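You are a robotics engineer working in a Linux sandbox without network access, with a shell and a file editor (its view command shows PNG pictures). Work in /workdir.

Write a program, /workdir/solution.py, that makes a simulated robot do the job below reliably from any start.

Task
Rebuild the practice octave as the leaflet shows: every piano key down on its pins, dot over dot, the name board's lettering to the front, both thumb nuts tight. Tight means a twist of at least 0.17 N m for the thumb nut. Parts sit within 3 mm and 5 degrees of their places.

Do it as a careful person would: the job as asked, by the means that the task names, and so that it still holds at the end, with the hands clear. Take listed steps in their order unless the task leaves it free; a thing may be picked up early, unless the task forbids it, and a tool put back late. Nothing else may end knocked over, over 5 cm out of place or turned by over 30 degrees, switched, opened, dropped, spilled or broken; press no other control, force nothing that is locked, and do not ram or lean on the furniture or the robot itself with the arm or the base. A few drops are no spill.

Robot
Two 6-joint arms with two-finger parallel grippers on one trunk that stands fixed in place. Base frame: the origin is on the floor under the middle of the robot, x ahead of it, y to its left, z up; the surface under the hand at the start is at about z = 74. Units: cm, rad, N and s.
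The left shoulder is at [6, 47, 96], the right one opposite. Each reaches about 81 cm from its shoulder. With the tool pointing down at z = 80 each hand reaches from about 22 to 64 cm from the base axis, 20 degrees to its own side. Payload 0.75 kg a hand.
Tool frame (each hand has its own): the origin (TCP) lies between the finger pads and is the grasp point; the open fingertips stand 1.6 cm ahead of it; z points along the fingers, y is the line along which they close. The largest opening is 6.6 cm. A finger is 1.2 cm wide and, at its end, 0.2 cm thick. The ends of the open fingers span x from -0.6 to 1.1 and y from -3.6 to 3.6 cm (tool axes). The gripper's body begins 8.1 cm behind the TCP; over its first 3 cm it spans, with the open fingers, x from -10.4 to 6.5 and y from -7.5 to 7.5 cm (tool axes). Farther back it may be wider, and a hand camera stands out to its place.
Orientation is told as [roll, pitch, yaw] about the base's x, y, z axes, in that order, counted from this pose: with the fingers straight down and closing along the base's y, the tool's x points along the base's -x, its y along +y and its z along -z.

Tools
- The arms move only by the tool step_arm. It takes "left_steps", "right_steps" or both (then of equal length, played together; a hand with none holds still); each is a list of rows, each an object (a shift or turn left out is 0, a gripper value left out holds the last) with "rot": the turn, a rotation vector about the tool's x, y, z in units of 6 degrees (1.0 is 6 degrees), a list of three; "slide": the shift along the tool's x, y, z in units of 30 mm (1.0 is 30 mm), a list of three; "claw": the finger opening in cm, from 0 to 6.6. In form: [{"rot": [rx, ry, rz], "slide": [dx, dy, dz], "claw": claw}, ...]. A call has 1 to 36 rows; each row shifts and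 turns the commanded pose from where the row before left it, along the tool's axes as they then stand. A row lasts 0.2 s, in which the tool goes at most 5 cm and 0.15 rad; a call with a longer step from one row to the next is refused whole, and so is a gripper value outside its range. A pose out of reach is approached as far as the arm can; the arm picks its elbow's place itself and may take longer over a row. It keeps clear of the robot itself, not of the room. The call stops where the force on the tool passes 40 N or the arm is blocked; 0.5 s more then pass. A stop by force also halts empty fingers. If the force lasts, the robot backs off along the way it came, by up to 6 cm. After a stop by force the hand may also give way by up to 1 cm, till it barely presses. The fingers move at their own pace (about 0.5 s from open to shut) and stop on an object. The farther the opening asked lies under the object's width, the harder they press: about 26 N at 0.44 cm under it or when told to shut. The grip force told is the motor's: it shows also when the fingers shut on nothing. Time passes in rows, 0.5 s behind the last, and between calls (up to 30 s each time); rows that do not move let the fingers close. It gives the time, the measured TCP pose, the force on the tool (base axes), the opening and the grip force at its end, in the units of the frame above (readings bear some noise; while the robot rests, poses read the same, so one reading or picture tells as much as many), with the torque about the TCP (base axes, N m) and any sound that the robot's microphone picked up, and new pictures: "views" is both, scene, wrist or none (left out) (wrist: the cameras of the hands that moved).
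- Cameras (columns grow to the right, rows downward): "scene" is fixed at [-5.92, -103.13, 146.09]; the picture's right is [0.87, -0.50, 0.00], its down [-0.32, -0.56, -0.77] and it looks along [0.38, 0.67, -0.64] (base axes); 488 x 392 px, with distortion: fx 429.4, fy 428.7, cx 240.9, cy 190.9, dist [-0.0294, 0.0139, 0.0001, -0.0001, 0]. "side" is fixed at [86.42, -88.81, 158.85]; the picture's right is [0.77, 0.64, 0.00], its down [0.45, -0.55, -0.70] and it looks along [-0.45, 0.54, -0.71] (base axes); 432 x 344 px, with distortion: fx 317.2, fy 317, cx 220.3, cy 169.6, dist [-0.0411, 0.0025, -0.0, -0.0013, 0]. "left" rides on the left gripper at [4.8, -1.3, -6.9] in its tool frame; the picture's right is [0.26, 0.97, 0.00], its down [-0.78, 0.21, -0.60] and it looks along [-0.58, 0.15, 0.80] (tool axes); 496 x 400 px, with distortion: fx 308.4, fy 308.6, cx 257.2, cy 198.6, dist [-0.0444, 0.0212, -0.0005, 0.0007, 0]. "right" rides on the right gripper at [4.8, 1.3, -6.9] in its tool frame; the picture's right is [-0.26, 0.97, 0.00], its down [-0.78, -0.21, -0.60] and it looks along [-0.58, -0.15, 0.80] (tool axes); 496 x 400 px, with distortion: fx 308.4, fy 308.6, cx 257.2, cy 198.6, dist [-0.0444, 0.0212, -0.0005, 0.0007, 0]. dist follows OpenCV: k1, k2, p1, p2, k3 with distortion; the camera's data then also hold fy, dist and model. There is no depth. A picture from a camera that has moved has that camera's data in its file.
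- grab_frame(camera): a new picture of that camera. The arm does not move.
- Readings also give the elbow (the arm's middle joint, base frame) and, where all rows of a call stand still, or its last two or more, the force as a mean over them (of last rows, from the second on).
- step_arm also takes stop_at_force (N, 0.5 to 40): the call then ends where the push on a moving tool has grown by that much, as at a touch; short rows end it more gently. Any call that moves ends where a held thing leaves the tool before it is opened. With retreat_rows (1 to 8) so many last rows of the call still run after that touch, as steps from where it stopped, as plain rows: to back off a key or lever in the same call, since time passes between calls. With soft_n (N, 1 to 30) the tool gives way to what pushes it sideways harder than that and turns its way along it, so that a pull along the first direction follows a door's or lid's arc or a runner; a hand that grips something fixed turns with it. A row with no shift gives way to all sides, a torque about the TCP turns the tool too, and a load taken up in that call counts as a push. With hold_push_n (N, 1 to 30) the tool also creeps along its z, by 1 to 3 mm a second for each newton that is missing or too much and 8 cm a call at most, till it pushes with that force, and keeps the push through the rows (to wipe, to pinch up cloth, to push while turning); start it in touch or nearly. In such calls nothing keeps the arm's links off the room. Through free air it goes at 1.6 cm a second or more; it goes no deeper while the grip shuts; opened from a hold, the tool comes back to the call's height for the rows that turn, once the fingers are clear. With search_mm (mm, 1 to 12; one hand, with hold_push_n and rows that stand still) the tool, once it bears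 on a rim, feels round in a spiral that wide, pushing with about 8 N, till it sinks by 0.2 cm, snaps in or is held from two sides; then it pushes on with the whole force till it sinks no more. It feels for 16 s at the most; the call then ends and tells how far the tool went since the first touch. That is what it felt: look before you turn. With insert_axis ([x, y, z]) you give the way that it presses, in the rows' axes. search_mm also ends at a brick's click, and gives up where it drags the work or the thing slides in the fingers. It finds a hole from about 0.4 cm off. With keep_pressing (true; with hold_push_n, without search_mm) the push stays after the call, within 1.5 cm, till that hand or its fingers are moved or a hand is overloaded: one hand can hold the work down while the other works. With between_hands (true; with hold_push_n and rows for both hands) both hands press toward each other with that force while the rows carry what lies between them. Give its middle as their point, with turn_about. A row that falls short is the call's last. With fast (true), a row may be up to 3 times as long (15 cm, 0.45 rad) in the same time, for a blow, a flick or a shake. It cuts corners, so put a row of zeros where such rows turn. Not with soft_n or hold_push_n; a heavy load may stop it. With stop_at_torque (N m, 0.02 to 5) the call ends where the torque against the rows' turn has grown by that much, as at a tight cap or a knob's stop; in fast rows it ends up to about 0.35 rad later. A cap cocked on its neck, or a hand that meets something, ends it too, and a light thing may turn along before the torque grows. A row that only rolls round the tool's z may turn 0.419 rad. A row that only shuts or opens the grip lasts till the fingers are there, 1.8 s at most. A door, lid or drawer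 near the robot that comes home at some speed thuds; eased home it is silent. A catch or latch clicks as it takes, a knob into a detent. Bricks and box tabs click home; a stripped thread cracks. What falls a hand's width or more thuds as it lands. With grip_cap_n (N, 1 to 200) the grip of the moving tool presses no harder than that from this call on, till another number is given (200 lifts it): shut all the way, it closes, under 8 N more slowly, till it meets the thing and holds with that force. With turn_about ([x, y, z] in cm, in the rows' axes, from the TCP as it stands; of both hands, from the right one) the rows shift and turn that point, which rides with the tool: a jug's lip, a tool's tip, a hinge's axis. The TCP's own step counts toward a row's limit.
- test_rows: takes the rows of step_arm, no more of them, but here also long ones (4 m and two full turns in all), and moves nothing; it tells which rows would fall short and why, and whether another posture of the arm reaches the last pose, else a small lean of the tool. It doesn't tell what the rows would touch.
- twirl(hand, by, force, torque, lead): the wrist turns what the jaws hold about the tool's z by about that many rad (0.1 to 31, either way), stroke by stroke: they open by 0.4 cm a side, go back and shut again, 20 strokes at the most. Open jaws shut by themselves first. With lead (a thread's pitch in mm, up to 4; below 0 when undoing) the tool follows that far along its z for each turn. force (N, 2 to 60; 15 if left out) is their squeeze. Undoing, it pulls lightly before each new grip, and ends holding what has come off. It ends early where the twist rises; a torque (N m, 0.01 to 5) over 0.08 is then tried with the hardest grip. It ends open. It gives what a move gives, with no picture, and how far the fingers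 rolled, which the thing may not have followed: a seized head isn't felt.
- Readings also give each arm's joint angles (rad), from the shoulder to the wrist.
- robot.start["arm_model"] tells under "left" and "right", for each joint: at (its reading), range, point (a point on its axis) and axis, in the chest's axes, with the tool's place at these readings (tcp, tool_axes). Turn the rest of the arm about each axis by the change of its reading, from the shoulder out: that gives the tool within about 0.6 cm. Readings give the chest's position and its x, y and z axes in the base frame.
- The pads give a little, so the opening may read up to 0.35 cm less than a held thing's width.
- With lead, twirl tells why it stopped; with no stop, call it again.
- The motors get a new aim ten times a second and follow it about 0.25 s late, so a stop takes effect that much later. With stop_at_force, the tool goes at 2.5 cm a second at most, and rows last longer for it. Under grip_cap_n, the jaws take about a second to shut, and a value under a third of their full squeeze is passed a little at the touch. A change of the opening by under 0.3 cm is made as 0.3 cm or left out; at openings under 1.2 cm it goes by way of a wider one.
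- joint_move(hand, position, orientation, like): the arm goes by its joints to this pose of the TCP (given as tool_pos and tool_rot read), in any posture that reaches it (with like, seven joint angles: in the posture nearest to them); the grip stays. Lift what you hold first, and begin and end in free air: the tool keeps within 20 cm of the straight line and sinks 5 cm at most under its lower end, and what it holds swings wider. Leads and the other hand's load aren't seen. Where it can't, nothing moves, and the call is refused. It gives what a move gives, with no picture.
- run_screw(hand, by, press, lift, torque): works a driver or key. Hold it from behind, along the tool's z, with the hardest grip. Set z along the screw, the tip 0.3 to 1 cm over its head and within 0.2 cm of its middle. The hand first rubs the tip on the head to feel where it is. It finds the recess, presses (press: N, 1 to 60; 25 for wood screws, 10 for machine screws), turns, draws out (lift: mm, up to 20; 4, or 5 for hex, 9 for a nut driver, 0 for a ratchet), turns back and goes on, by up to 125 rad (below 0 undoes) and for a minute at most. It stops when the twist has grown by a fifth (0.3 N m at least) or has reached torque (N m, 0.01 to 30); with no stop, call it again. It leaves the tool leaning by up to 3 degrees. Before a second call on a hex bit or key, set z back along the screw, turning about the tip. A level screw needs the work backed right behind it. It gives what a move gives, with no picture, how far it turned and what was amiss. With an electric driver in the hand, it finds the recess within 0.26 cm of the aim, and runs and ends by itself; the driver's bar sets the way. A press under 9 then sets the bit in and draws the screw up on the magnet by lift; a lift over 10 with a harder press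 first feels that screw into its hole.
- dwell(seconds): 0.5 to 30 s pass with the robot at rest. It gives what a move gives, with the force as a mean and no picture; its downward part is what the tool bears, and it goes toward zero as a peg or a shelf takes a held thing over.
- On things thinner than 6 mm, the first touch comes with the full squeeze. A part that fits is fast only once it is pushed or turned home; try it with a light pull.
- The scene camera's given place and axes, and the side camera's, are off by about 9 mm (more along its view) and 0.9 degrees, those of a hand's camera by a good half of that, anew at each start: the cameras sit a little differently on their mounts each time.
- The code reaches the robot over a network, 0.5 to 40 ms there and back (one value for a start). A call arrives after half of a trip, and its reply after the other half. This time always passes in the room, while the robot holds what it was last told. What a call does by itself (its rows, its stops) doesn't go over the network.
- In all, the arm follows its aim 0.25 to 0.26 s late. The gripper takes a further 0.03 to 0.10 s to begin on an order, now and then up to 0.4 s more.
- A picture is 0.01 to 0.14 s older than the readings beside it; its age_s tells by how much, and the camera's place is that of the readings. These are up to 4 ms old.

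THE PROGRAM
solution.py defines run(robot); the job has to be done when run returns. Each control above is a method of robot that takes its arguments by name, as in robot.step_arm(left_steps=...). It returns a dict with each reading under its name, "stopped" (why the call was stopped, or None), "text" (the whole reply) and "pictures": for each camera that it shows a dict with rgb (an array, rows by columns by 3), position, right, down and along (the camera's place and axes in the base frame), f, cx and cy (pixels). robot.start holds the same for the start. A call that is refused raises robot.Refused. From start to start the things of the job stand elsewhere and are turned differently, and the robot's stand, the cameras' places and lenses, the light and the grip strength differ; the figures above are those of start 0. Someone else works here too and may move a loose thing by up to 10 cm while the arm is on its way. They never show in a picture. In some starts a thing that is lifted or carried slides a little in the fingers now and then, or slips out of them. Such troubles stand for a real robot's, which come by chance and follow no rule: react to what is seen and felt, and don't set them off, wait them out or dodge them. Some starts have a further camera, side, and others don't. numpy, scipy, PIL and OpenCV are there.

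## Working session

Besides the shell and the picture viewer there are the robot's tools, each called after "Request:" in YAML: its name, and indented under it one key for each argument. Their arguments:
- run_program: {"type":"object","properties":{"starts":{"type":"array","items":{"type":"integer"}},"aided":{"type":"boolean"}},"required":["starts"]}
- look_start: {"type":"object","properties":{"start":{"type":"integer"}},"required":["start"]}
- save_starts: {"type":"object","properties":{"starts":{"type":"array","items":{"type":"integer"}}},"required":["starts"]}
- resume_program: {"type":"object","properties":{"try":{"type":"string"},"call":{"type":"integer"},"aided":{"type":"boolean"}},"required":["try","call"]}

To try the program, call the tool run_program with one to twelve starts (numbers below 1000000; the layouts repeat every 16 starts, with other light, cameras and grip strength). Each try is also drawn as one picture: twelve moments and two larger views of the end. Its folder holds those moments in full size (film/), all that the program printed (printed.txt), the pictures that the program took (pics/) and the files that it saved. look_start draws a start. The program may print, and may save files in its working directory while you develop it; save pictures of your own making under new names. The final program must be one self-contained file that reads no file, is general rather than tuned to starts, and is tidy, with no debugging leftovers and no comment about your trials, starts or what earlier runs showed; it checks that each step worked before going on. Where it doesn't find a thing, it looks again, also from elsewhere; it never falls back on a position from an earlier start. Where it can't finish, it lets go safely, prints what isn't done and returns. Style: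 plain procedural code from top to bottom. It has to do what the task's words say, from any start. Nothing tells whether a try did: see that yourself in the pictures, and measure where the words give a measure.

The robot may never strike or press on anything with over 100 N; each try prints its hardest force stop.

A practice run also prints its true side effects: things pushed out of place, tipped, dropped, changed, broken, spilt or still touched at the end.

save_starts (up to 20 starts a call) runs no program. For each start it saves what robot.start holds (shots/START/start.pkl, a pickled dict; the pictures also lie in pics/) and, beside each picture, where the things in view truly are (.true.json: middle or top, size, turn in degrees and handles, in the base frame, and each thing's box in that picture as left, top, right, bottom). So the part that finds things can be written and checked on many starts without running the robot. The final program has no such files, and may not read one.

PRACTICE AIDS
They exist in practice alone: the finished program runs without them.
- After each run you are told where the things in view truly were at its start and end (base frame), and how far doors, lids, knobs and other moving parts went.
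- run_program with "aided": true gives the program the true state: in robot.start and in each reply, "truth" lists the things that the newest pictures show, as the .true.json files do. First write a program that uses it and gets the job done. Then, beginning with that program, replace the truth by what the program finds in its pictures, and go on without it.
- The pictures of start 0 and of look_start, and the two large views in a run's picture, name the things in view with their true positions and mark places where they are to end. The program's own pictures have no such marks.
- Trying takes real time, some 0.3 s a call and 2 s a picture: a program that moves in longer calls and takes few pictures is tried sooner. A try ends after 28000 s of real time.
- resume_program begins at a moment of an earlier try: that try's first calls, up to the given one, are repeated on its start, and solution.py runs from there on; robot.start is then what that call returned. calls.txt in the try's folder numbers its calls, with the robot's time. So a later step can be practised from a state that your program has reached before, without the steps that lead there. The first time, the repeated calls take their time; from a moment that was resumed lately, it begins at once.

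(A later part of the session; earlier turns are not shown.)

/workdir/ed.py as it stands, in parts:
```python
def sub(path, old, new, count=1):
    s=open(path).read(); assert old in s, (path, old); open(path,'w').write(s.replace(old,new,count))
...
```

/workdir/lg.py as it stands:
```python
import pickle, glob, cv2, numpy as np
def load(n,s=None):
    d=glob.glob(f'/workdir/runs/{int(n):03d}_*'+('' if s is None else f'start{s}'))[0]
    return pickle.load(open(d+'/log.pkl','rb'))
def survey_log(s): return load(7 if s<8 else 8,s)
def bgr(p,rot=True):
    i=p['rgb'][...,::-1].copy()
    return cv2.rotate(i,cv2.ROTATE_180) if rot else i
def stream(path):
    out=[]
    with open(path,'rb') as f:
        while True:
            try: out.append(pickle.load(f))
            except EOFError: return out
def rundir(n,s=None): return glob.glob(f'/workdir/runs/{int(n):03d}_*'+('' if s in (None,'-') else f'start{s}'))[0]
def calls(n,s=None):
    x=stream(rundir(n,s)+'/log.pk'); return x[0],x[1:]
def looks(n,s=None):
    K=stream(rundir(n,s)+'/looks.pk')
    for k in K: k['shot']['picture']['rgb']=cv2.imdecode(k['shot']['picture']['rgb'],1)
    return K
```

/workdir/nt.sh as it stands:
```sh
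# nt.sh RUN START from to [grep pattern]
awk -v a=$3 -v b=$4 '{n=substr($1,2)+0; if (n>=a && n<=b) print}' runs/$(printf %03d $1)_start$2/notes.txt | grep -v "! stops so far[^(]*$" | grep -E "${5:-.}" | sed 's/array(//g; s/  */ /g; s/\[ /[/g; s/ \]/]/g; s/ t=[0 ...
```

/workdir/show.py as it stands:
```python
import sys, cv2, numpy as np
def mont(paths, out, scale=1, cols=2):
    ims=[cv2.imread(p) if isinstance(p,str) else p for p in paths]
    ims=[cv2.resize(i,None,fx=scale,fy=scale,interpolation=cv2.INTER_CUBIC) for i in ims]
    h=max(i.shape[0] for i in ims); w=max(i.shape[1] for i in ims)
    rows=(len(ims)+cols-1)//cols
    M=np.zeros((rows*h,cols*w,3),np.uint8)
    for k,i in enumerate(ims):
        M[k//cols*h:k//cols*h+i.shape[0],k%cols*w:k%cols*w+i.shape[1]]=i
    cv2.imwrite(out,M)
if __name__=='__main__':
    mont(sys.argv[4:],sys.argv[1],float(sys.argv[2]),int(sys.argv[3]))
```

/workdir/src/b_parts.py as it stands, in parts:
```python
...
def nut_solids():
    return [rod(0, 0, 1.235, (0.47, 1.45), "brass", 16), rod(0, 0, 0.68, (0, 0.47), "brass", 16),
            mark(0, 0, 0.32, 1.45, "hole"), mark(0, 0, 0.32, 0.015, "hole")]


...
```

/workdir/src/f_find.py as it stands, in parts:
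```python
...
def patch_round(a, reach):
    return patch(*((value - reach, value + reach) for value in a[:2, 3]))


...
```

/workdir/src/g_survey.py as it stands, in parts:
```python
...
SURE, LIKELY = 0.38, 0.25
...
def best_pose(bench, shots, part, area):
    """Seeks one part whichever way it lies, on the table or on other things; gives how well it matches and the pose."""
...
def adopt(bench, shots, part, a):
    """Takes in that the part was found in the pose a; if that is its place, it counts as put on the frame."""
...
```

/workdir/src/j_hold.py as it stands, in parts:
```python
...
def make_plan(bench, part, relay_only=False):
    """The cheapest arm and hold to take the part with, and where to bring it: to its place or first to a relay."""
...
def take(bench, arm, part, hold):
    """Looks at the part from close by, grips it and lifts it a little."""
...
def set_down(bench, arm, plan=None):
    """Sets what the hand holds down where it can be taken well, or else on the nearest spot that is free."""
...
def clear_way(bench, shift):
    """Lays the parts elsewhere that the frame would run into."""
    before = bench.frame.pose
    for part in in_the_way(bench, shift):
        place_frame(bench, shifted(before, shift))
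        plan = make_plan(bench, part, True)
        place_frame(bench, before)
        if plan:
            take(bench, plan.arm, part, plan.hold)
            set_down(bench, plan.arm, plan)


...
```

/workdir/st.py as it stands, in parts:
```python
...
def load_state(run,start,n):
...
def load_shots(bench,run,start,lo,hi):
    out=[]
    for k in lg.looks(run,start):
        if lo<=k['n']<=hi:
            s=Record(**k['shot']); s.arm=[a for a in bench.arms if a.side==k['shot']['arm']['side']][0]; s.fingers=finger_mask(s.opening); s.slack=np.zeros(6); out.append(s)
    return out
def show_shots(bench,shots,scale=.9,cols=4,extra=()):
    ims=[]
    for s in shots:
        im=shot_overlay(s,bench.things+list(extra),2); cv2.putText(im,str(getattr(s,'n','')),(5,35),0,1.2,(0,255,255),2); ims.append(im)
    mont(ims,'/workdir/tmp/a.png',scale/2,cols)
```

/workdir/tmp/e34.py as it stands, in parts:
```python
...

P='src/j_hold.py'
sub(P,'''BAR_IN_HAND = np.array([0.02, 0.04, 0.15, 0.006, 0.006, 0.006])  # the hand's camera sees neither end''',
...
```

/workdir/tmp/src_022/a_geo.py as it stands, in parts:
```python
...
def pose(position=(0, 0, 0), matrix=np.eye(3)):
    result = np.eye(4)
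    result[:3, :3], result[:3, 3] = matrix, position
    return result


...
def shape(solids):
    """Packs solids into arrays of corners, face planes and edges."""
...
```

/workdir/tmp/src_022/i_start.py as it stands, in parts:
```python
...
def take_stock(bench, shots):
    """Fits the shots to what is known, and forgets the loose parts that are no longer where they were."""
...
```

```bash
cd /workdir && cat src/b_parts.py src/d_arm.py
```

```text
# ---------------------------------------------------------------- the octave: x to the back, y to the left, z up

TABLE = 74.0
SHELF, SHELF_UNDERSIDE, SHELF_EDGE = 83.3, 77.3, 18.3
SHADE = 0.13  # the lowest edge of a thing is lost in its own shadow
BOARD = 1.7
KEY_BED = BOARD + 1.15
BALANCE_X = 15.2
WHITE_KEYS = {"red": 0.49, "orange": 0.0, "yellow": -0.49, "green": 0.49, "teal": 0.165, "blue": -0.165,
              "purple": -0.49, "pink": 0.0}  # dot colour: how far the tail lies off the head's middle
WHITE_YS = (3.5 - np.arange(8)) * 2.35
BLACK_YS = (7.285, 4.465, 0.335, -2.35, -5.037)
SIDE_Y = 10.74
STUD_X, STUD_FOOT, STUD_TOP = 21.0, BOARD + 3.9, BOARD + 6.03


def frame_solids():
    solids = [box((-1.37, 26.5), (-11.89, 11.89), (SHADE, BOARD), "board"),
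              box((14.75, 15.65), (-9.33, 9.33), (BOARD, KEY_BED), "board"),
              box((23.25, 25.55), (-9.42, 9.42), (BOARD, BOARD + 1.03), "board"),
              box((23.27, 25.53), (-9.4, 9.4), (BOARD + 1.03, BOARD + 1.05), "felt")]
    for (colour, tail), y in zip(WHITE_KEYS.items(), WHITE_YS):
        solids.append(rod(1.0, y, 0.8, (BOARD - 0.02, BOARD + 0.005), colour, 16))
    fronts = [(3.0, y, 0.7, y + tail) for tail, y in zip(WHITE_KEYS.values(), WHITE_YS)]
    for x, y, felt, tail_y in fronts + [(6.8, y, 0.6, y) for y in BLACK_YS]:
        solids += [rod(x, y, felt, (BOARD, BOARD + 0.08), "felt", 16),
                   rod(x, y, 0.17, (BOARD + 0.08, BOARD + 1.45), "steel"),
                   rod(BALANCE_X, tail_y, 0.177, (KEY_BED, BOARD + 3.75), "steel")]
    for side in (1, -1):
        post = (side * 9.57, side * 11.91)
        solids += [rod(x, side * SIDE_Y, 0.3, (BOARD, BOARD + 0.91), "board") for x in (2.8, 9.8)]
        solids += [rod(-0.8, side * 8.0, 0.2, (BOARD, BOARD + 0.65), "steel"),
                   box((12.13, 14.27), post, (BOARD, BOARD + 3.2), "mahogany"),
                   box((12.13, 12.61), post, (BOARD + 3.2, BOARD + 5.78), "mahogany"),
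                   box((13.79, 14.27), post, (BOARD + 3.2, BOARD + 5.78), "mahogany"),
                   box((12.61, 13.79), (side * 11.22, post[1]), (BOARD + 3.2, BOARD + 5.78), "mahogany"),
                   box((19.82, 22.17), post, (BOARD, STUD_FOOT), "mahogany"),
                   rod(STUD_X, side * SIDE_Y, 0.27, (STUD_FOOT, STUD_TOP), "brass")]
    return solids


def mark(x, y, radius, z, paint):
    return rod(x, y, radius, (z - 0.02, z + 0.005), paint, 16 if radius > 0.5 else 12)


def white_key_solids(colour):
    y = WHITE_KEYS[colour]
    head = (-1.12, 1.12)
    tail = head if colour == "pink" else (y - 0.635, y + 0.635)
    return [box((-13, -8.48), head, (SHADE, 1.79), "wood"), box((-8.48, 13), tail, (SHADE, 1.79), "wood"),
            box((-13, -8.48), head, (1.79, 1.8), "white"), box((-8.48, -0.21), tail, (1.79, 1.8), "white"),
            mark(-11.17, 0, 0.79, 1.8, colour), mark(BALANCE_X - 13, y, 0.23, 1.79, "hole")]


def black_key_solids():
    sides = (-0.62, 0.62)
    cap = [(x, y, 1.8) for x in (-10.63, -2.85) for y in (-0.58, 0.58)]
    cap += [(x, y, 2.95) for x in (-10.09, -2.86) for y in (-0.505, 0.505)]
    return [box((-10.65, -2.85), sides, (SHADE, 0.83), "wood"), box((-2.85, 10.62), sides, (SHADE, 1.79), "wood"),
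            box((-10.65, -2.85), sides, (0.83, 1.8), "black"), solid(cap, "black"), mark(-0.15, 0, 0.23, 1.79, "hole")]


def cheek_solids():
    profile = ((-5.95, SHADE), (5.95, SHADE), (5.95, 4.4), (-2.97, 4.4), (-5.95, 2.98))
    return [solid([(x, y, z) for x, z in profile for y in (-1.185, 1.185)], "mahogany")]


def bar_solids(length, width, height, paint):
    return [box((-length / 2, length / 2), (-width / 2, width / 2), (SHADE, height), paint)]


def name_board_solids():
    return bar_solids(22.25, 1.0, 3.4, "black") + [box((-11.1, 11.1), (-0.47, 0.47), (SHADE - 0.01, SHADE), "crimson", False)]


def rail_solids():
    return bar_solids(23.8, 1.75, 1.2, "board") + [mark(x, 0, 0.34, 1.2, "hole") for x in (SIDE_Y, -SIDE_Y)]


def nut_solids():
    return [rod(0, 0, 1.235, (0.47, 1.45), "brass", 16), rod(0, 0, 0.68, (0, 0.47), "brass", 16),
            mark(0, 0, 0.32, 1.45, "hole"), mark(0, 0, 0.32, 0.015, "hole")]


def handling(width, depth, grips, spare_grips, heights):
    """How a kind of part is handled.

    It is held so deep, for its fitting at one of the grips along it. Over its place it clears the frame at the
    first height, clears its pins at the second and is let go at the third, or higher by no more than the fourth.
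    """
    return dict(zip(("clear", "entry", "drop", "leeway"), heights), width=width, depth=depth, grips=grips, spare_grips=spare_grips)


KEYS, BARS = ("white", "wide", "black"), ("strip", "name", "rail")
KINDS = {
    "white": handling(1.27, 1.05, (4.5,), (2.5, 0.5, 6.5, -2.0, -5.0, 9.0, -10.0), (5.2, 3.3, 1.25, 0.45)),
    "wide": handling(2.22, 1.05, (4.5,), (2.5, 0.5, 6.5, -2.0, -5.0, 9.0, -10.0), (5.2, 3.3, 1.25, 0.45)),
    "black": handling(1.24, 1.05, (2.1,), (0.5, 4.0, -4.5, 7.0, -7.5), (4.2, 3.3, 1.25, 0.45)),
    "cheek": handling(2.37, 1.05, (0.0, 2.0), (-1.5, 3.5, 4.8), (6.3, 1.5, 0.1, 0.45)),
    "strip": handling(1.1, 0.75, (0.0,), (-4.0, 4.0, -7.0, 7.0), (3.8, 1.9, 0.2, 0.38)),
    "name": handling(1.0, 1.4, (0.0,), (-4.0, 4.0, -6.0, 6.0), (3.6, 2.95, 0.2, 0.45)),
    "rail": handling(1.75, 0.85, (0.0,), (-4.0, 4.0), (3.4, 2.6, 0.15, 0.45)),
    "nut": handling(2.47, 1.05, (0.0,), (), (2.2, 1.4, 0.55, 0.2)),
    "handle": handling(0.9, 0.8, (0.0,), (-2.5, 2.5, -5.0, 5.0), (0, 0, 0, 0)),
}


def make_part(name, kind, solids, place=None, tail=0.0):
    """A part has its origin in the middle of its underside; place is where it belongs on the frame, its base once fitted."""
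    return Record(name=name, kind=kind, solids=solids, form=shape(solids), place=place, tail=tail, swing=0.0, pose=None,
                  last_seen=None, sought=False, unmoved=False, askew=False, holder=None, base=None, done=False, **KINDS.get(kind, {}))


def lose(part):
    part.pose, part.last_seen, part.sought, part.base, part.done = None, part.pose, False, None, False


@functools.lru_cache(4000)
def section(part, along):
    """The middle, the width and the height of a part at a place along it."""
    corners = part.form.corners
    corners = corners[(corners[..., 0].min(1) < along) & (corners[..., 0].max(1) > along)]
    low, high = corners.min((0, 1)), corners.max((0, 1))
    return (along, (low[1] + high[1]) / 2, high[2] / 2), high[1] - low[1], high[2]


@functools.lru_cache
def part_points(part):
    """Points along the edges of a part."""
    if part.kind == "nut":
        return np.vstack(part.form.corners[:2, ::2]) * [0.99, 0.99, 1]
    sections = [section(part, along) for along in np.linspace(-0.99, 0.99, int(2 * part.form.high[0]) + 1) * part.form.high[0]]
    return np.array([np.add(middle, (0, y * width, z * height)) for middle, width, height in sections
                     for y in (-0.5, 0.5) for z in (-0.5, 0.5)])


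def turned_over(part, vector):
    """A turn about the part's middle."""
    middle = pose((0, part.tail, section(part, 0.0)[2] / 2))
    return middle @ pose(matrix=turn(vector)) @ inverse(middle)


def tilted(part, side, pitch):
    """The pose of a part over the origin, turned about its length by so many quarters, with its lowest point at zero."""
    a = pose(matrix=turn(Y * pitch)) @ turned_over(part, -X * side * np.pi / 2)
    return shifted(a, -Z * apply(a, part_points(part))[:, 2].min())


def resting(part, side):
    """The same, pitched as it comes to rest on a level top."""
    poses = (tilted(part, side, pitch) for pitch in np.arange(-6, 7) / 100)
    return min(poses, key=lambda a: apply(a, section(part, 0.0)[0])[2])


def sides_up(part, steepness=0.45):
    """The sides from which a hand can come at the part as it lies."""
    return [side for side in range(4) if part.pose[2, :3] @ turn(X * side * np.pi / 2) @ Z > steepness]


def nut_lie(a):
    """The pose of a nut spun about its axis till its x axis is level, and by how many quarters it is turned over about that."""
    tilt = np.arccos(np.clip(a[2, 2], -1, 1))
    return pose(a[:3, 3], turn(Z * np.arctan2(-a[0, 2], a[1, 2])) @ turn(-X * tilt)), tilt / (np.pi / 2)


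def make_platform():
    """The top of the robot's own stand, which serves as a shelf between the hands."""
    platform = make_part("platform", "fixed", [box((-20, SHELF_EDGE), (-59, 59), (SHELF_UNDERSIDE, SHELF), "shelf", False)])
    platform.pose = np.eye(4)
    return platform


def make_parts():
    """The parts in the leaflet's order."""
    across = np.pi / 2
    parts = [make_part(colour + " key", "wide" if colour == "pink" else "white", white_key_solids(colour),
                       flat_pose(13.0, y, KEY_BED, 0), WHITE_KEYS[colour]) for colour, y in zip(WHITE_KEYS, WHITE_YS)]
    for left, key in zip(parts, parts[1:]):
        key.swing = 0.01 * (left.tail - key.tail > -0.3)
    parts += [make_part("black key", "black", black_key_solids(), flat_pose(15.35, y, KEY_BED, 0)) for y in BLACK_YS]
    parts += [make_part("cheek block", "cheek", cheek_solids(), flat_pose(6.0, y, BOARD, 0)) for y in (SIDE_Y, -SIDE_Y)]
    parts += [make_part("front strip", "strip", bar_solids(23.85, 1.1, 2.2, "mahogany"), flat_pose(-0.8, 0, BOARD, across)),
              make_part("name board", "name", name_board_solids(), flat_pose(13.2, 0, BOARD + 3.2, across)),
              make_part("rail", "rail", rail_solids(), flat_pose(STUD_X, 0, STUD_FOOT, across))]
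    parts += [make_part("thumb nut", "nut", nut_solids(), flat_pose(STUD_X, y, STUD_FOOT + 1.2, 0)) for y in (SIDE_Y, -SIDE_Y)]
    return parts


# ---------------------------------------------------------------- the arms

UPPER_ARM, FOREARM, HAND, ELBOW_LEAN = 30.594, 30.0, 20.0, 0.1974
REACH = UPPER_ARM + FOREARM - 0.15
JOINT_LOW = np.array([-2.0, -1.2, 0.0, -2.2, 0.25, -3.0])
JOINT_HIGH = np.array([2.0, 1.185, 2.9, 2.2, 2.15, 3.0])
FRICTION = np.array([0.0026, 0.005, 0.0068, 0.0018, 0.0026, 0.0024])
TOUCH = 4.0  # N; friction alone shows less than this upward


def tool_poses(arm, q):
    """Tool poses for rows of six joint angles."""
    upper, fore = q[:, 1] + ELBOW_LEAN, q[:, 1] + q[:, 2]
    out = UPPER_ARM * np.sin(upper) + FOREARM * np.sin(fore)
    wrist = np.c_[out * np.cos(q[:, 0]), out * np.sin(q[:, 0]), UPPER_ARM * np.cos(upper) + FOREARM * np.cos(fore)]
    poses = np.tile(np.eye(4), (len(q), 1, 1))
    poses[:, :3, :3] = (Rotation.from_euler("ZY", np.c_[q[:, 0], fore]) * Rotation.from_euler("ZYZ", q[:, 3:])).as_matrix()
    poses[:, :3, 3] = arm.shoulder + wrist + HAND * poses[:, :3, 2]
    return poses


def wrists(arm, poses):
    return poses[:, :3, 3] - HAND * poses[:, :3, 2] - arm.shoulder


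def joints_for(arm, poses):
    """Joint angles for these tool poses; a wrist that is too far out is drawn in."""
    poses = np.reshape(poses, (-1, 4, 4))
    wrist = wrists(arm, poses)
    span = np.clip(np.linalg.norm(wrist, axis=1), 1.0, UPPER_ARM + FOREARM - 0.01)
    line = np.arctan2(np.hypot(wrist[:, 0], wrist[:, 1]), wrist[:, 2])
    upper = line - np.arccos((span ** 2 + UPPER_ARM ** 2 - FOREARM ** 2) / (2 * span * UPPER_ARM))
    fore = line + np.arccos((span ** 2 + FOREARM ** 2 - UPPER_ARM ** 2) / (2 * span * FOREARM))
    heading = np.arctan2(wrist[:, 1], wrist[:, 0])
    rest = Rotation.from_euler("ZY", np.c_[heading, fore]).inv().as_matrix() @ poses[:, :3, :3]
    return np.c_[heading, upper - ELBOW_LEAN, fore - upper + ELBOW_LEAN, np.arctan2(rest[:, 1, 2], rest[:, 0, 2]),
                 np.arccos(np.clip(rest[:, 2, 2], -1, 1)), np.arctan2(rest[:, 2, 1], -rest[:, 2, 0])]


def spare_reach(arm, poses):
    """How many cm each pose lies inside the arm's reach; below zero where a joint cannot take it."""
    poses = np.reshape(poses, (-1, 4, 4))
    q = joints_for(arm, poses) - arm.offsets
    room = np.minimum(q - JOINT_LOW, JOINT_HIGH - q).min(1)
    return np.minimum(REACH - np.linalg.norm(wrists(arm, poses), axis=1), 40 * room)


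def hand_pose(position, yaw=0.0, pitch=0.0, roll=0.0):
    return pose(position, Rotation.from_euler("xyz", [roll, pitch, yaw]).as_matrix() @ DOWN)


def lean_and_yaw(arm, a):
    """A tool pose as a lean from straight down and a yaw, the latter counted as the wrist is wound."""
    axis = np.cross(-Z, a[:3, 2])
    lean = axis / max(norm(axis), 1e-9) * np.arctan2(norm(axis), -a[2, 2])
    upright = turn(-lean) @ a[:3, :3] @ DOWN
    q = joints_for(arm, a)[0]
    wound = q[0] - q[5] - q[3] * np.cos(q[4])
    return lean, wound + (np.arctan2(upright[1, 0], upright[0, 0]) - wound + np.pi) % (2 * np.pi) - np.pi


def route(arm, stations, pace=1.0):
    """Poses, one a row, on straight lines through the stations."""
    poses = []
    for a, b in zip(stations, stations[1:]):
        (lean, yaw), (next_lean, next_yaw) = lean_and_yaw(arm, a), lean_and_yaw(arm, b)
        angle = np.hypot(norm(next_lean - lean), next_yaw - yaw)
        count = int(max(norm(b[:3, 3] - a[:3, 3]) / 3.6, angle / 0.115) / pace) + 1
        for share in np.arange(1, count + 1) / count:
            matrix = turn(lean + share * (next_lean - lean)) @ turn(Z * (yaw + share * (next_yaw - yaw))) @ DOWN
            poses.append(pose(a[:3, 3] + share * (b[:3, 3] - a[:3, 3]), matrix))
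    return np.array(poses)


def sag(q):
    """How far the arm's own weight draws each joint past its aim."""
    fore = q[:, 1] + q[:, 2]
    hand = np.sin(fore) * np.cos(q[:, 4]) + np.cos(fore) * np.sin(q[:, 4]) * np.cos(q[:, 3])
    levers = np.c_[np.sin(q[:, 1] + ELBOW_LEAN), np.sin(fore), hand]
    return levers @ np.array([[0, 0.0163, 0, 0, 0, 0], [0, 0.0149, 0.0063, 0, 0, 0], [0, 0.0044, 0.0065, 0, 0, 0]])


def make_arm(reply, side):
    """offsets are the errors of the joints' readings; trim is what the last picture added to them."""
    shoulder = np.add(reply["chest position"], reply["arm_model"][side]["point"][1])
    return Record(side=side, sign=1 if side == "left" else -1, shoulder=shoulder, offsets=np.zeros(6), trim=np.eye(4),
                  aim=None, mount=None, held=None, hold=None, sweeps=0)


def other_arm(bench, arm):
    return bench.arms[bench.arms[0] is arm]


def read_arms(bench, reply):
    """Takes in the readings of a reply; arm.pose is where the tool truly is, as far as is known."""
    bench.reply = reply
    for arm in bench.arms:
        roll, pitch, yaw = reply[arm.side + "_tool_rot"]
        arm.read = hand_pose(reply[arm.side + "_tool_pos"], yaw, pitch, roll)
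        arm.joints = joints_for(arm, arm.read)[0]
        arm.pose = arm.trim @ tool_poses(arm, arm.joints[None] + arm.offsets)[0]
        arm.opening = max(reply[arm.side + "_grip_width"], 0.0)
        if arm.aim is None:
            arm.aim = tool_poses(arm, arm.joints - sag(arm.joints[None]))[0]
        if arm.held:
            arm.held.pose = arm.pose @ arm.held.grip


def rows_to(arm, aims):
    """Rows that take the commanded pose through the aims."""
    rows = []
    for aim in aims:
        whole = untwist(inverse(arm.aim) @ aim)
        for left in range(int(max(norm(whole[:3]) / 4.9, norm(whole[3:]) / 0.147)) + 1, 0, -1):
            step = untwist(inverse(arm.aim) @ aim) / left
            rows.append({"slide": (step[:3] / 3).tolist(), "rot": (step[3:] / np.radians(6)).tolist()})
            arm.aim = arm.aim @ twist(step)
    return rows


def play(bench, arm, rows, **options):
    """Plays rows; tells whether they ran to their end."""
    for first in range(0, len(rows), 36):
        try:
            read_arms(bench, bench.robot.step_arm(**{arm.side + "_steps": rows[first:first + 36]}, **options))
        except bench.robot.Refused as refusal:
            arm.aim = arm.read
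            raise Setback(f"the robot refused a move: {refusal}")
        if bench.reply["stopped"]:
            arm.aim = arm.read
        check_grips(bench)
        if bench.reply["stopped"]:
            return False
    return True


def check_grips(bench):
    for arm in bench.arms:
        part = arm.held
        if part and arm.opening < 0.45 * part.width:
            arm.held = part.holder = None
            lose(part)
            raise Setback(f"the {part.name} slipped out of the hand")


def bearing(bench, arm):
    """How hard the hand bears down on something."""
    return bench.reply[arm.side + "_contact_force"][2]


def move(bench, arm, *stations, claw=None, pace=1.0, free=True, **options):
    """Moves through true tool poses and tells whether nothing stopped it.

    Each joint is led by its sag and its friction, and the latter is taken back at the end. After a move
    through free air, what is left of the error corrects the idea of where the commanded pose lies.
    """
    path = inverse(arm.trim) @ np.array([arm.pose, *route(arm, [arm.pose, *stations], pace)])
    q = joints_for(arm, path) - arm.offsets
    droop = sag(q[1:])
    friction = FRICTION + 0.63 * np.abs(droop) * (np.arange(6) == 1)
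    led = q[1:] - droop + friction * np.clip(np.diff(q, axis=0) / 0.001, -1, 1)
    rows = rows_to(arm, tool_poses(arm, np.vstack([led, led[-1], led[-1], q[-1] - droop[-1]])))
    if claw is not None:
        rows[0]["claw"] = claw
    ended = play(bench, arm, rows, **options)
    if ended and free and bearing(bench, arm) < TOUCH:
        error = gap(tool_poses(arm, q[-1:])[0], arm.read)
        size = np.abs(error / np.repeat([0.2, 0.006], 3)).max()
        arm.aim = nudged(arm.aim, error * (1 - 0.7 / max(size, 1)))
    return ended


def arrive(bench, arm, target, within=0.08, **options):
    """Moves to a pose in free air, and again till it is met; tells how far off it stays."""
    touches = 0
    for _ in range(4):
        ended = move(bench, arm, target, **options)
        touches += max(bearing(bench, arm) // TOUCH, 0)
        if not ended or touches > 1:
            raise Setback("the hand met something")
        error = gap(target, arm.pose)
        miss = max(norm(error[:2]), abs(error[2]) / 2.2, 12 * norm(error[3:]))
        if miss < within:
            break
    return miss


def set_fingers(bench, arm, opening):
    play(bench, arm, [{"claw": float(np.clip(opening, 0, 6.6))}])
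```

```bash
cd /workdir && python - <<'E'
from ed import *
sub('src/j_hold.py','''        if plan:
            take(bench, plan.arm, part, plan.hold)
            set_down(bench, plan.arm, plan)''','''        if plan and plan.relay is not None:
            take(bench, plan.arm, part, plan.hold)
            set_down(bench, plan.arm, plan)''')
E
cat ed.py; cat dev.py | head -40; ./nt.sh 22 74 700 830 'sought|SETBACK|==|absent' | head -30; ./nt.sh 22 77 900 1000 'sought|SETBACK|==|absent' | head; ./nt.sh 22 79 80 140 'sought|SETBACK|==|absent' | head; ls runs/022_start74/state_* | tail -12 | tr '\n' ' '
```

```text
def sub(path, old, new, count=1):
    s=open(path).read(); assert old in s, (path, old); open(path,'w').write(s.replace(old,new,count))
def between(path, a, b, new):
    s=open(path).read(); i=s.index(a); j=s.index(b,i) if b else len(s); open(path,'w').write(s[:i]+new+s[j:])
import sys,os,pickle,glob,time
import __main__
for f in sorted(glob.glob('/workdir/src/*.py')): exec(compile(open(f).read(),f,'exec'))
from show import mont
from lg import load,bgr,survey_log
np.set_printoptions(precision=3,suppress=True,linewidth=170)
def campose(p): 
    return pose(p['position'],Rotation.from_matrix(np.array([p['right'],p['down'],p['along']]).T).as_matrix())
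def overlay(pic,bodies,sought=None,scale=2,rot=True,masks=(),spacing=2.5,crop=None,up=np.array([0,0,-1.])):
    im=cv2.resize(bgr(pic,False),None,fx=scale,fy=scale,interpolation=cv2.INTER_CUBIC)
    s=find_edges(pic,bodies,range(len(bodies)) if sought is None else sought,3,up,spacing,masks)
    if len(s.flat):
        r,w=assign(s,np.zeros(len(s.flat)),1.0)
        c,rr=to_pixels(pic,s.flat)
        for a,b,ww in zip(c,rr,w): cv2.circle(im,(int((a+.5)*scale*16-8),int((b+.5)*scale*16-8)),10,(255,255,0) if ww>0.4 else (255,0,255),-1,cv2.LINE_AA,4)
    if crop: im=im[crop[1]*scale:crop[3]*scale,crop[0]*scale:crop[2]*scale]
    return cv2.rotate(im,cv2.ROTATE_180) if rot else im
Record.__module__='dev'

def shot_overlay(shot,things,scale=2,**k):
    shown,bodies=bodies_in(shot,things)
    if not shown: return cv2.resize(bgr(shot.picture),None,fx=scale,fy=scale)
    return overlay(shot.picture,bodies,scale=scale,masks=masks_in(shot),up=camera_pose(shot)[2,:3],**k)
def note(*a): print(*a)
[727] == thumb nut right 1.62 0.15 0 True
[743] == thumb nut right 0.0 0 0 False
[750] SETBACK the thumb nut slipped out of the hand
[761] sought thumb nut True 0.45 [55.139 -41.533 75.203 -1.614 -0.439 0.418]
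[761] == thumb nut right 0.0 0 0 False
[786] sought thumb nut True 0.59 [54.49 -42.723 73.821 -0.12 0.004 -3.045]
[786] == thumb nut right 0.0 0 0 False
[900] == thumb nut left 0.78 0 0 False
[930] SETBACK the thumb nut is not on its stud
[941] sought thumb nut True 0.05 [48.366 -5.059 79.245 -1.327 1.347 -1.132]
[967] sought thumb nut False 0.04 [47.519 6.585 80.762 0.115 0.214 -0.01]
[977] sought thumb nut True 0.03 [48.462 -6.083 78.679 -0.126 0.181 -1.57]
[977] SETBACK the thumb nut is not in sight
[987] sought thumb nut True 0.03 [48.423 -6.155 78.609 -0.194 0.112 -1.557]
[91] frame sought [np.float64(0.655121696458855), np.float64(0.6553056576625103)] [0.004 -0.041 0. 0. -0. 0.006]
[91] == red key right 0.0 0 0 False
[95] SETBACK the red key is not where it was
[106] sought red key True 0.01 [35.858 -8.296 79.392 -0.015 -0.073 0.001]
[131] sought red key False 0.05 [23.834 -17.387 79.028 2.138 -2.137 0.101]
runs/022_start74/state_55.pkl runs/022_start74/state_578.pkl runs/022_start74/state_596.pkl runs/022_start74/state_625.pkl runs/022_start74/state_649.pkl runs/022_start74/state_727.pkl runs/022_start74/state_743.pkl runs/022_start74/state_750.pkl runs/022_start74/state_776.pkl runs/022_start74/state_78.pkl runs/022_start74/state_926.pkl runs/022_start74/state_96.pkl 
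```

```bash
cd /workdir && ls runs/022_start77/state_* runs/022_start79/state_* | sed 's/.*start//' | tr '\n' ' '; cat > tmp/t9.py <<'E'
from st import *
import dev, lg, re, sys
def test(start, state, name, lo, hi, idx=0, last=None, show=False):
    b=load_state(22,start,state)
    for t in b.things:
        if t.kind=='nut':
            t.solids=nut_solids(); t.form=shape(t.solids)
    ps=[q for q in b.parts if q.name==name]
    p=([q for q in ps if q.pose is None] or [ps[idx]])[0]; p.holder=None; p.base=None
    for a in b.arms: a.held=None
    if p.pose is not None: p.last_seen=p.pose
    if last is not None: p.last_seen=last
    S=load_shots(b,22,start,lo,hi); p.pose=None; take_stock(b,S); t=time.time()
    sc,a=best_pose(b,S,p,patch_round(p.last_seen,18))
    print(start,hi,p.name,len(S),'last',p.last_seen[:3,3].round(1),'->',round(sc,2),a[:3,3].round(2),a[2,:3].round(2),round(time.time()-t),flush=True)
    if sc>LIKELY:
        adopt(b,S,p,a); print('   adopted',None if p.pose is None else (p.pose[:3,3].round(2),p.pose[2,:3].round(2),p.askew,p.base is not None))
        if p.pose is not None:
            t=time.time(); plan=make_plan(b,p); print('   plan',plan and (plan.arm.side,plan.cost,plan.hold.side,plan.hold.pitch),round(time.time()-t))
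    if show:
        p.pose=p.pose if p.pose is not None else a
        show_shots(b,S,1.0,3)
    return b,S,p
if __name__=='__main__':
    test(74,750,'thumb nut',751,761)
    test(74,776,'thumb nut',777,786)
    test(77,930,'thumb nut',931,941,show=True)
E
python - < tmp/t9.py
```

```text
77/state_0.pkl 77/state_101.pkl 77/state_1023.pkl 77/state_1069.pkl 77/state_1115.pkl 77/state_1161.pkl 77/state_1207.pkl 77/state_125.pkl 77/state_155.pkl 77/state_188.pkl 77/state_212.pkl 77/state_227.pkl 77/state_251.pkl 77/state_275.pkl 77/state_291.pkl 77/state_315.pkl 77/state_337.pkl 77/state_361.pkl 77/state_38.pkl 77/state_385.pkl 77/state_412.pkl 77/state_432.pkl 77/state_451.pkl 77/state_470.pkl 77/state_492.pkl 77/state_501.pkl 77/state_517.pkl 77/state_542.pkl 77/state_557.pkl 77/state_627.pkl 77/state_69.pkl 77/state_696.pkl 77/state_735.pkl 77/state_752.pkl 77/state_799.pkl 77/state_804.pkl 77/state_811.pkl 77/state_819.pkl 77/state_831.pkl 77/state_85.pkl 77/state_858.pkl 77/state_885.pkl 77/state_900.pkl 77/state_930.pkl 77/state_977.pkl 79/state_0.pkl 79/state_142.pkl 79/state_188.pkl 79/state_234.pkl 79/state_280.pkl 79/state_326.pkl 79/state_372.pkl 79/state_38.pkl 79/state_418.pkl 79/state_74.pkl 79/state_91.pkl 79/state_95.pkl 74 761 thumb nut 5 last [ 54.  -39.1  79. ] -> 0.52 [ 54.22 -40.12  75.11] [ 0. -1. -0.] 7
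   adopted (array([ 54.24, -40.09,  75.2 ]), array([-0.06, -1.  ,  0.  ]), False, False)
   plan ('right', np.float64(2.531478411234654), np.float64(0.22952551085884632), 0.55) 0
74 786 thumb nut 5 last [ 54.4 -42.5  74.9] -> 0.65 [ 54.57 -42.72  75.52] [ 0.01 -0.   -1.  ] 8
   adopted (array([ 54.61, -42.69,  75.45]), array([ 0., -0., -1.]), False, False)
   plan ('right', np.float64(6.501289095626592), np.float64(1.1596617408892835), 0.66) 0
77 941 thumb nut 5 last [49.3  6.8 81.1] -> 0.04 [49.24 -7.3  78.47] [0.13 0.13 0.98] 18
```

View /workdir/tmp/a.png

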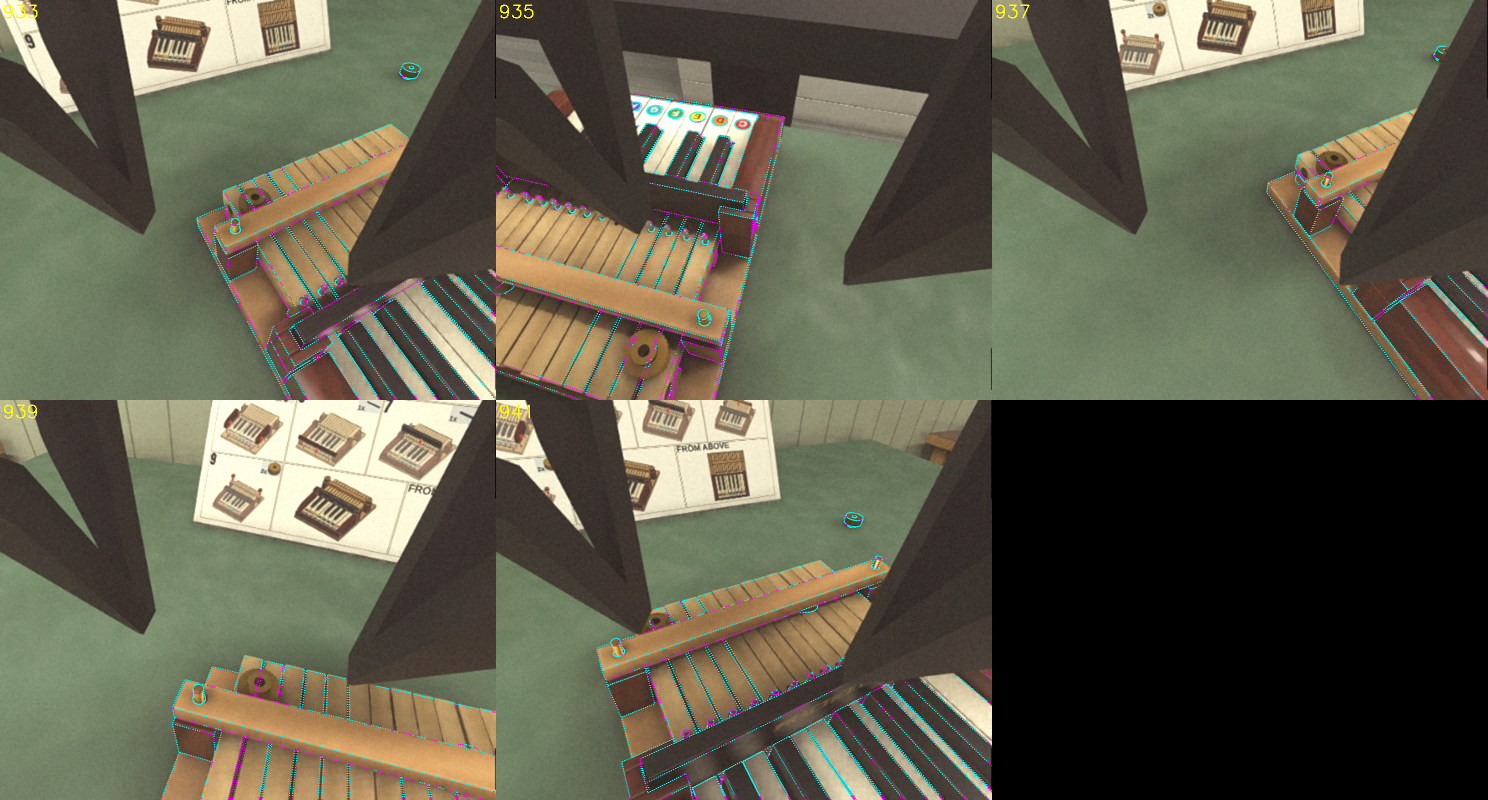

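```bash
cd /workdir && cat src/f_find.py; sed -n 1,60p src/c_vis.py
```

```text
# ---------------------------------------------------------------- finding things on maps seen from above

CELL = 0.3
MAP_XS, MAP_YS = np.arange(-12, 110, CELL), np.arange(-108, 84, CELL)
WORKTOP = ((10, 86), (-84, 60))
ALL_YAWS = np.arange(0, 2 * np.pi, 0.04)
TINT_AXES = np.array([[1, 1, 1], [1, -1, 0], [1, 1, -2]], np.float32) / np.array([[3], [1], [2]], np.float32)
TINT_SPREADS = {"table": (0.2, 0.04, 0.03), "white": (0.13, 0.04, 0.06), "black": (0.2, 0.035, 0.035),
                "mahogany": (0.2, 0.08, 0.06), "felt": (0.2, 0.05, 0.04), "wood": (0.14, 0.035, 0.05),
                "board": (0.17, 0.035, 0.05), "brass": (0.2, 0.04, 0.07)}


def cells_at(points):
    """Rows and columns on the maps."""
    cells = ((points[..., :2] - (MAP_XS[0], MAP_YS[0])) / CELL).astype(int)
    return cells[..., 0].clip(0, len(MAP_XS) - 1), cells[..., 1].clip(0, len(MAP_YS) - 1)


def patch(xs, ys):
    """The map cells between these bounds."""
    return np.outer(*((axis > low) & (axis < high) for axis, (low, high) in ((MAP_XS, xs), (MAP_YS, ys))))


def patch_round(a, reach):
    return patch(*((value - reach, value + reach) for value in a[:2, 3]))


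def open_pixels(shot):
    """Where a picture is not hidden by the fingers."""
    clear = np.ones(shot.picture["rgb"].shape[:2], np.float32)
    for corners in apply(inverse(shot.arm.mount), shot.fingers.corners):
        flat = corners[:, :2] / np.maximum(corners[:, 2:], 0.3)
        outline = flat * shot.picture["f"] + (shot.picture["cx"], shot.picture["cy"])
        cv2.fillConvexPoly(clear, cv2.convexHull(outline.astype(np.int32)), 0)
    return cv2.erode(clear, np.ones((11, 11)))


def raw_tints(shot):
    """Brightness and two hues of each pixel."""
    return np.log(cv2.GaussianBlur(shot.picture["rgb"].astype(np.float32), (0, 0), 0.7) + 15) @ TINT_AXES.T


def commonest_hue(shots):
    hues = np.concatenate([raw_tints(shot)[open_pixels(shot) > 0][::7, 1:] for shot in shots])
    counts, first, second = np.histogram2d(*hues.T, 100, ((-0.8, 0.2), (-0.4, 0.6)))
    i, j = np.unravel_index(cv2.GaussianBlur(counts, (0, 0), 3).argmax(), counts.shape)
    return np.array([first[i], second[j]]) + 0.005


@functools.lru_cache(20)
def tints(shot):
    """The picture's tints, evened out by those of the table in it."""
    tint, table = raw_tints(shot), TINT_AXES @ LOG_PAINTS[PAINT["table"]]
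    levels = tint[(np.abs(tint[..., 1:] - shot.arm.table_hue).max(2) < 0.06) & (open_pixels(shot) > 0), 0]
    return (tint + table - np.r_[np.median(levels) if len(levels) > 500 else table[0], shot.arm.table_hue]).astype(np.float32)


def likeness(tint, paint):
    miss = (tint - TINT_AXES @ LOG_PAINTS[PAINT[paint]]) / TINT_SPREADS.get(paint, (0.2, 0.12, 0.14))
    return (1 / (1 + np.exp(np.minimum(0.5 * (miss ** 2).sum(-1), 30) - 3.5))).astype(np.float32)


def expected_paints(shot, things):
    """The paint that the things would show at each pixel."""
    picture = shot.picture
    height, width = picture["rgb"].shape[:2]
    pixels = np.dstack(np.meshgrid(np.arange(1.5, width, 4), np.arange(1.5, height, 4)))
    lens = np.array([[picture["f"], 0, picture["cx"]], [0, picture["f"], picture["cy"]], Z])
    flat = cv2.undistortPoints(pixels.reshape(-1, 1, 2), lens, np.array(picture.get("dist", np.zeros(5))))[:, 0]
    paints = cast(bodies_in(shot, things)[1] + masks_in(shot), flat).paint.reshape(pixels.shape[:2])
    return cv2.resize(paints.astype(np.uint8), (width, height), interpolation=cv2.INTER_NEAREST)


def likenesses(shot, paints, expected):
    """How much each pixel looks like each of the paints. What shows its expected paint counts as table, and half as itself."""
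    tint = tints(shot)
    alike = {paint: np.minimum(likeness(tint, paint), np.where(expected == PAINT[paint], np.float32(0.5), 1)) for paint in paints}
    alike["table"] = sum(likeness(tint, list(PAINTS)[number]) * (expected == number) for number in np.unique(expected))
    return alike


def make_maps(shots, layers, known=()):
    """For each (height, paint): how much each cell at that height looks like the paint.

    A cell counts as table if any shot shows the table through it; of what the shelf hides, nothing is known.
    """
    total, weight = (np.full((len(layers), len(MAP_XS), len(MAP_YS)), prior, np.float32) for prior in (0.004, 0.01))
    for shot in shots:
        expected, clear, camera = expected_paints(shot, known), open_pixels(shot), camera_pose(shot)
        alike, past_shelf = likenesses(shot, {paint for height, paint in layers}, expected), clear * (expected != PAINT["shelf"])
        near = tuple(slice(*np.searchsorted(axis, (middle - 45, middle + 45))) for axis, middle in zip((MAP_XS, MAP_YS), camera[:2, 3]))
        xs, ys = np.meshgrid(MAP_XS[near[0]], MAP_YS[near[1]], indexing="ij")
        for level in {height for height, paint in layers}:
            points = apply(inverse(camera), np.dstack([xs, ys, np.full(xs.shape, level)]))
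            pixels = to_pixels(shot.picture, points[..., :2] / np.maximum(points[..., 2:], 0.1))
            seen, shown = (cv2.remap(mask, *pixels, cv2.INTER_NEAREST) for mask in (clear, past_shelf if level < SHELF else clear))
            steep = shown * ((camera[2, 3] - level) / np.linalg.norm(points, axis=2)) ** 4
            for n, (height, paint) in enumerate(layers):
                if height == level:
                    value = cv2.remap(alike[paint], *pixels, cv2.INTER_LINEAR)
                    if paint == "table":
                        total[n][near] = np.maximum(total[n][near], value * seen)
                        weight[n][near] = np.maximum(weight[n][near], seen)
                    else:
                        total[n][near] += value * steep
                        weight[n][near] += steep
    return np.divide(total, weight, out=total)


def stencil(form, rest):
    """Points on and around the top of a shape that lies in the pose rest: places, layers on the maps and weights."""
    corners = apply(rest, form.corners.reshape(-1, 3))
    spans = [np.linspace(low + 0.3, high - 0.3, min(int((high - low) / 1.2), 9) * 2 + 3)
             for low, high in zip(corners.min(0)[:2], corners.max(0)[:2])]
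    points = np.array(list(itertools.product(*(np.r_[span[0] - 0.9, span, span[-1] + 0.9] for span in spans))))
    met = cast([(form, pose((0, 0, 9000), DOWN) @ rest)], points * [-1, 1] / (9000 - corners[:, 2].max()))
    inside = met.body == 0
    distance = np.linalg.norm(points[:, None] - points[inside], axis=2)
    heights = np.round((9000 - met.depth[inside][distance.argmin(1)] - 0.2) / 0.6) * 0.6 + 0.2
    around = ~inside & (distance.min(1) > 0.8)
    kept = inside | around
    layers = [(round(height, 1), list(PAINTS)[paint]) for height, paint in zip(heights[kept], met.paint[kept])]
    weights = np.where(inside, 0.65 / inside.sum(), 0.35 / around.sum())
    return Record(points=points[kept], layers=layers, weights=weights[kept].astype(np.float32), rest=rest)


def search(shots, stencils, area, yaws, count, known=()):
    """For each stencil the best places in the area, as (score, pose)."""
    layers = sorted({layer for item in stencils for layer in item.layers})
    maps = make_maps(shots, layers, known)
    results = []
    for item in stencils:
        numbers = np.array([layers.index(layer) for layer in item.layers])
        central = numbers[np.linalg.norm(item.points, axis=1) < 1.3]
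        seeds = np.flatnonzero(area & (maps[[n for n in central if layers[n][1] != "table"]].max(0) > 0.41))
        scores = np.zeros((len(yaws), len(seeds)), np.float32)
        for n, yaw in enumerate(yaws):
            rows, columns = np.round(item.points @ turn(Z * yaw)[:2, :2].T / CELL).astype(int).T
            for jump, weight in zip(numbers * area.size + rows * len(MAP_YS) + columns, item.weights):
                scores[n] += weight * maps.ravel()[seeds + jump]
        places = np.c_[MAP_XS[seeds // len(MAP_YS)], MAP_YS[seeds % len(MAP_YS)]]
        best, found = scores.max(0), []
        while len(found) < count and best.any():
            n = best.argmax()
            a = flat_pose(*places[n], 0, yaws[scores[:, n].argmax()])
            found.append((float(best[n]), a @ item.rest))
            best[(np.abs((places - places[n]) @ a[:2, :2]) < item.points.max(0) * [0.8, 1]).all(1)] = 0
        results.append(found)
    return results


# ---------------------------------------------------------------- matching shapes to pictures

GLEAM = np.array([[0.55, 0.55, 0.35], [0.25, 0.3, 0.55], *0.1 * np.eye(3)])  # how the colour of polished brass may vary


def to_pixels(picture, flat):
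    """Pixels of points on the camera's plane z = 1."""
    x, y = flat[..., 0], flat[..., 1]
    k1, k2, p1, p2, k3 = picture.get("dist", np.zeros(5))
    r = np.minimum(x * x + y * y, 2.5)
    scale = 1 + r * (k1 + r * (k2 + r * k3))
    column = picture["f"] * (x * scale + 2 * p1 * x * y + p2 * (r + 2 * x * x)) + picture["cx"]
    row = picture.get("fy", picture["f"]) * (y * scale + p1 * (r + 2 * y * y) + 2 * p2 * x * y) + picture["cy"]
    return column.astype(np.float32), row.astype(np.float32)


def colours_at(picture, flat):
    """Colours at a two-dimensional array of such points, and which of them lie in the picture."""
    column, row = to_pixels(picture, flat)
    height, width = picture["rgb"].shape[:2]
    inside = (column > 2) & (column < width - 3) & (row > 2) & (row < height - 3)
    return cv2.remap(picture["rgb"].astype(np.float32), column, row, cv2.INTER_LINEAR), inside


def cast(bodies, flat):
    """Depth, paint, face normal and body of what each ray meets first; bodies are (shape, pose in camera)."""
    corners = np.concatenate([apply(a, form.corners) for form, a in bodies])
    planes = np.concatenate([form.planes @ inverse(a) for form, a in bodies])
    paints = np.concatenate([form.paint for form, a in bodies])
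    owners = np.concatenate([np.full(len(form.paint), n) for n, (form, a) in enumerate(bodies)])
    outline = corners[..., :2] / np.maximum(corners[..., 2:], 1e-3)
    crosses = (corners[..., 2].min(1) < 1e-3)[:, None]
    low, high = np.where(crosses, -9, outline.min(1)), np.where(crosses, 9, outline.max(1))
    near = ((flat[:, :1] > low[:, 0]) & (flat[:, :1] < high[:, 0])
            & (flat[:, 1:] > low[:, 1]) & (flat[:, 1:] < high[:, 1]))
    ray, item = np.nonzero(near)
    tested = planes[item]
    slope = tested[..., 0] * flat[ray, :1] + tested[..., 1] * flat[ray, 1:] + tested[..., 2]
    depth = -tested[..., 3] / np.where(np.abs(slope) < 1e-9, 1e-9, slope)
    entries = np.where(slope < 0, depth, -np.inf)
    entry, face = entries.max(1), entries.argmax(1)
    hits = np.flatnonzero((entry > 0) & (entry < np.where(slope >= 0, depth, np.inf).min(1)))
    hits = hits[np.argsort(entry[hits])]
    hits = hits[np.unique(ray[hits], return_index=True)[1]]
    met = Record(depth=np.full(len(flat), 999.0), paint=np.full(len(flat), PAINT["table"]),
                 normal=np.zeros((len(flat), 3)), body=np.full(len(flat), -1))
    met.depth[ray[hits]], met.paint[ray[hits]] = entry[hits], paints[item[hits]]
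    met.normal[ray[hits]], met.body[ray[hits]] = tested[hits, face[hits], :3], owners[item[hits]]
    return met


def shaded(met, up):
    """The logarithms of the colours that the rays meet; steep faces are darker."""
    paints, aslant = LOG_PAINTS[met.paint], np.where(met.body < 0, 0, 1 - np.clip(met.normal @ up, 0, 1))
    return paints - (0.29 * aslant * (paints.mean(1) - 3.3))[:, None]


def edge_points(form, a, spacing):
```

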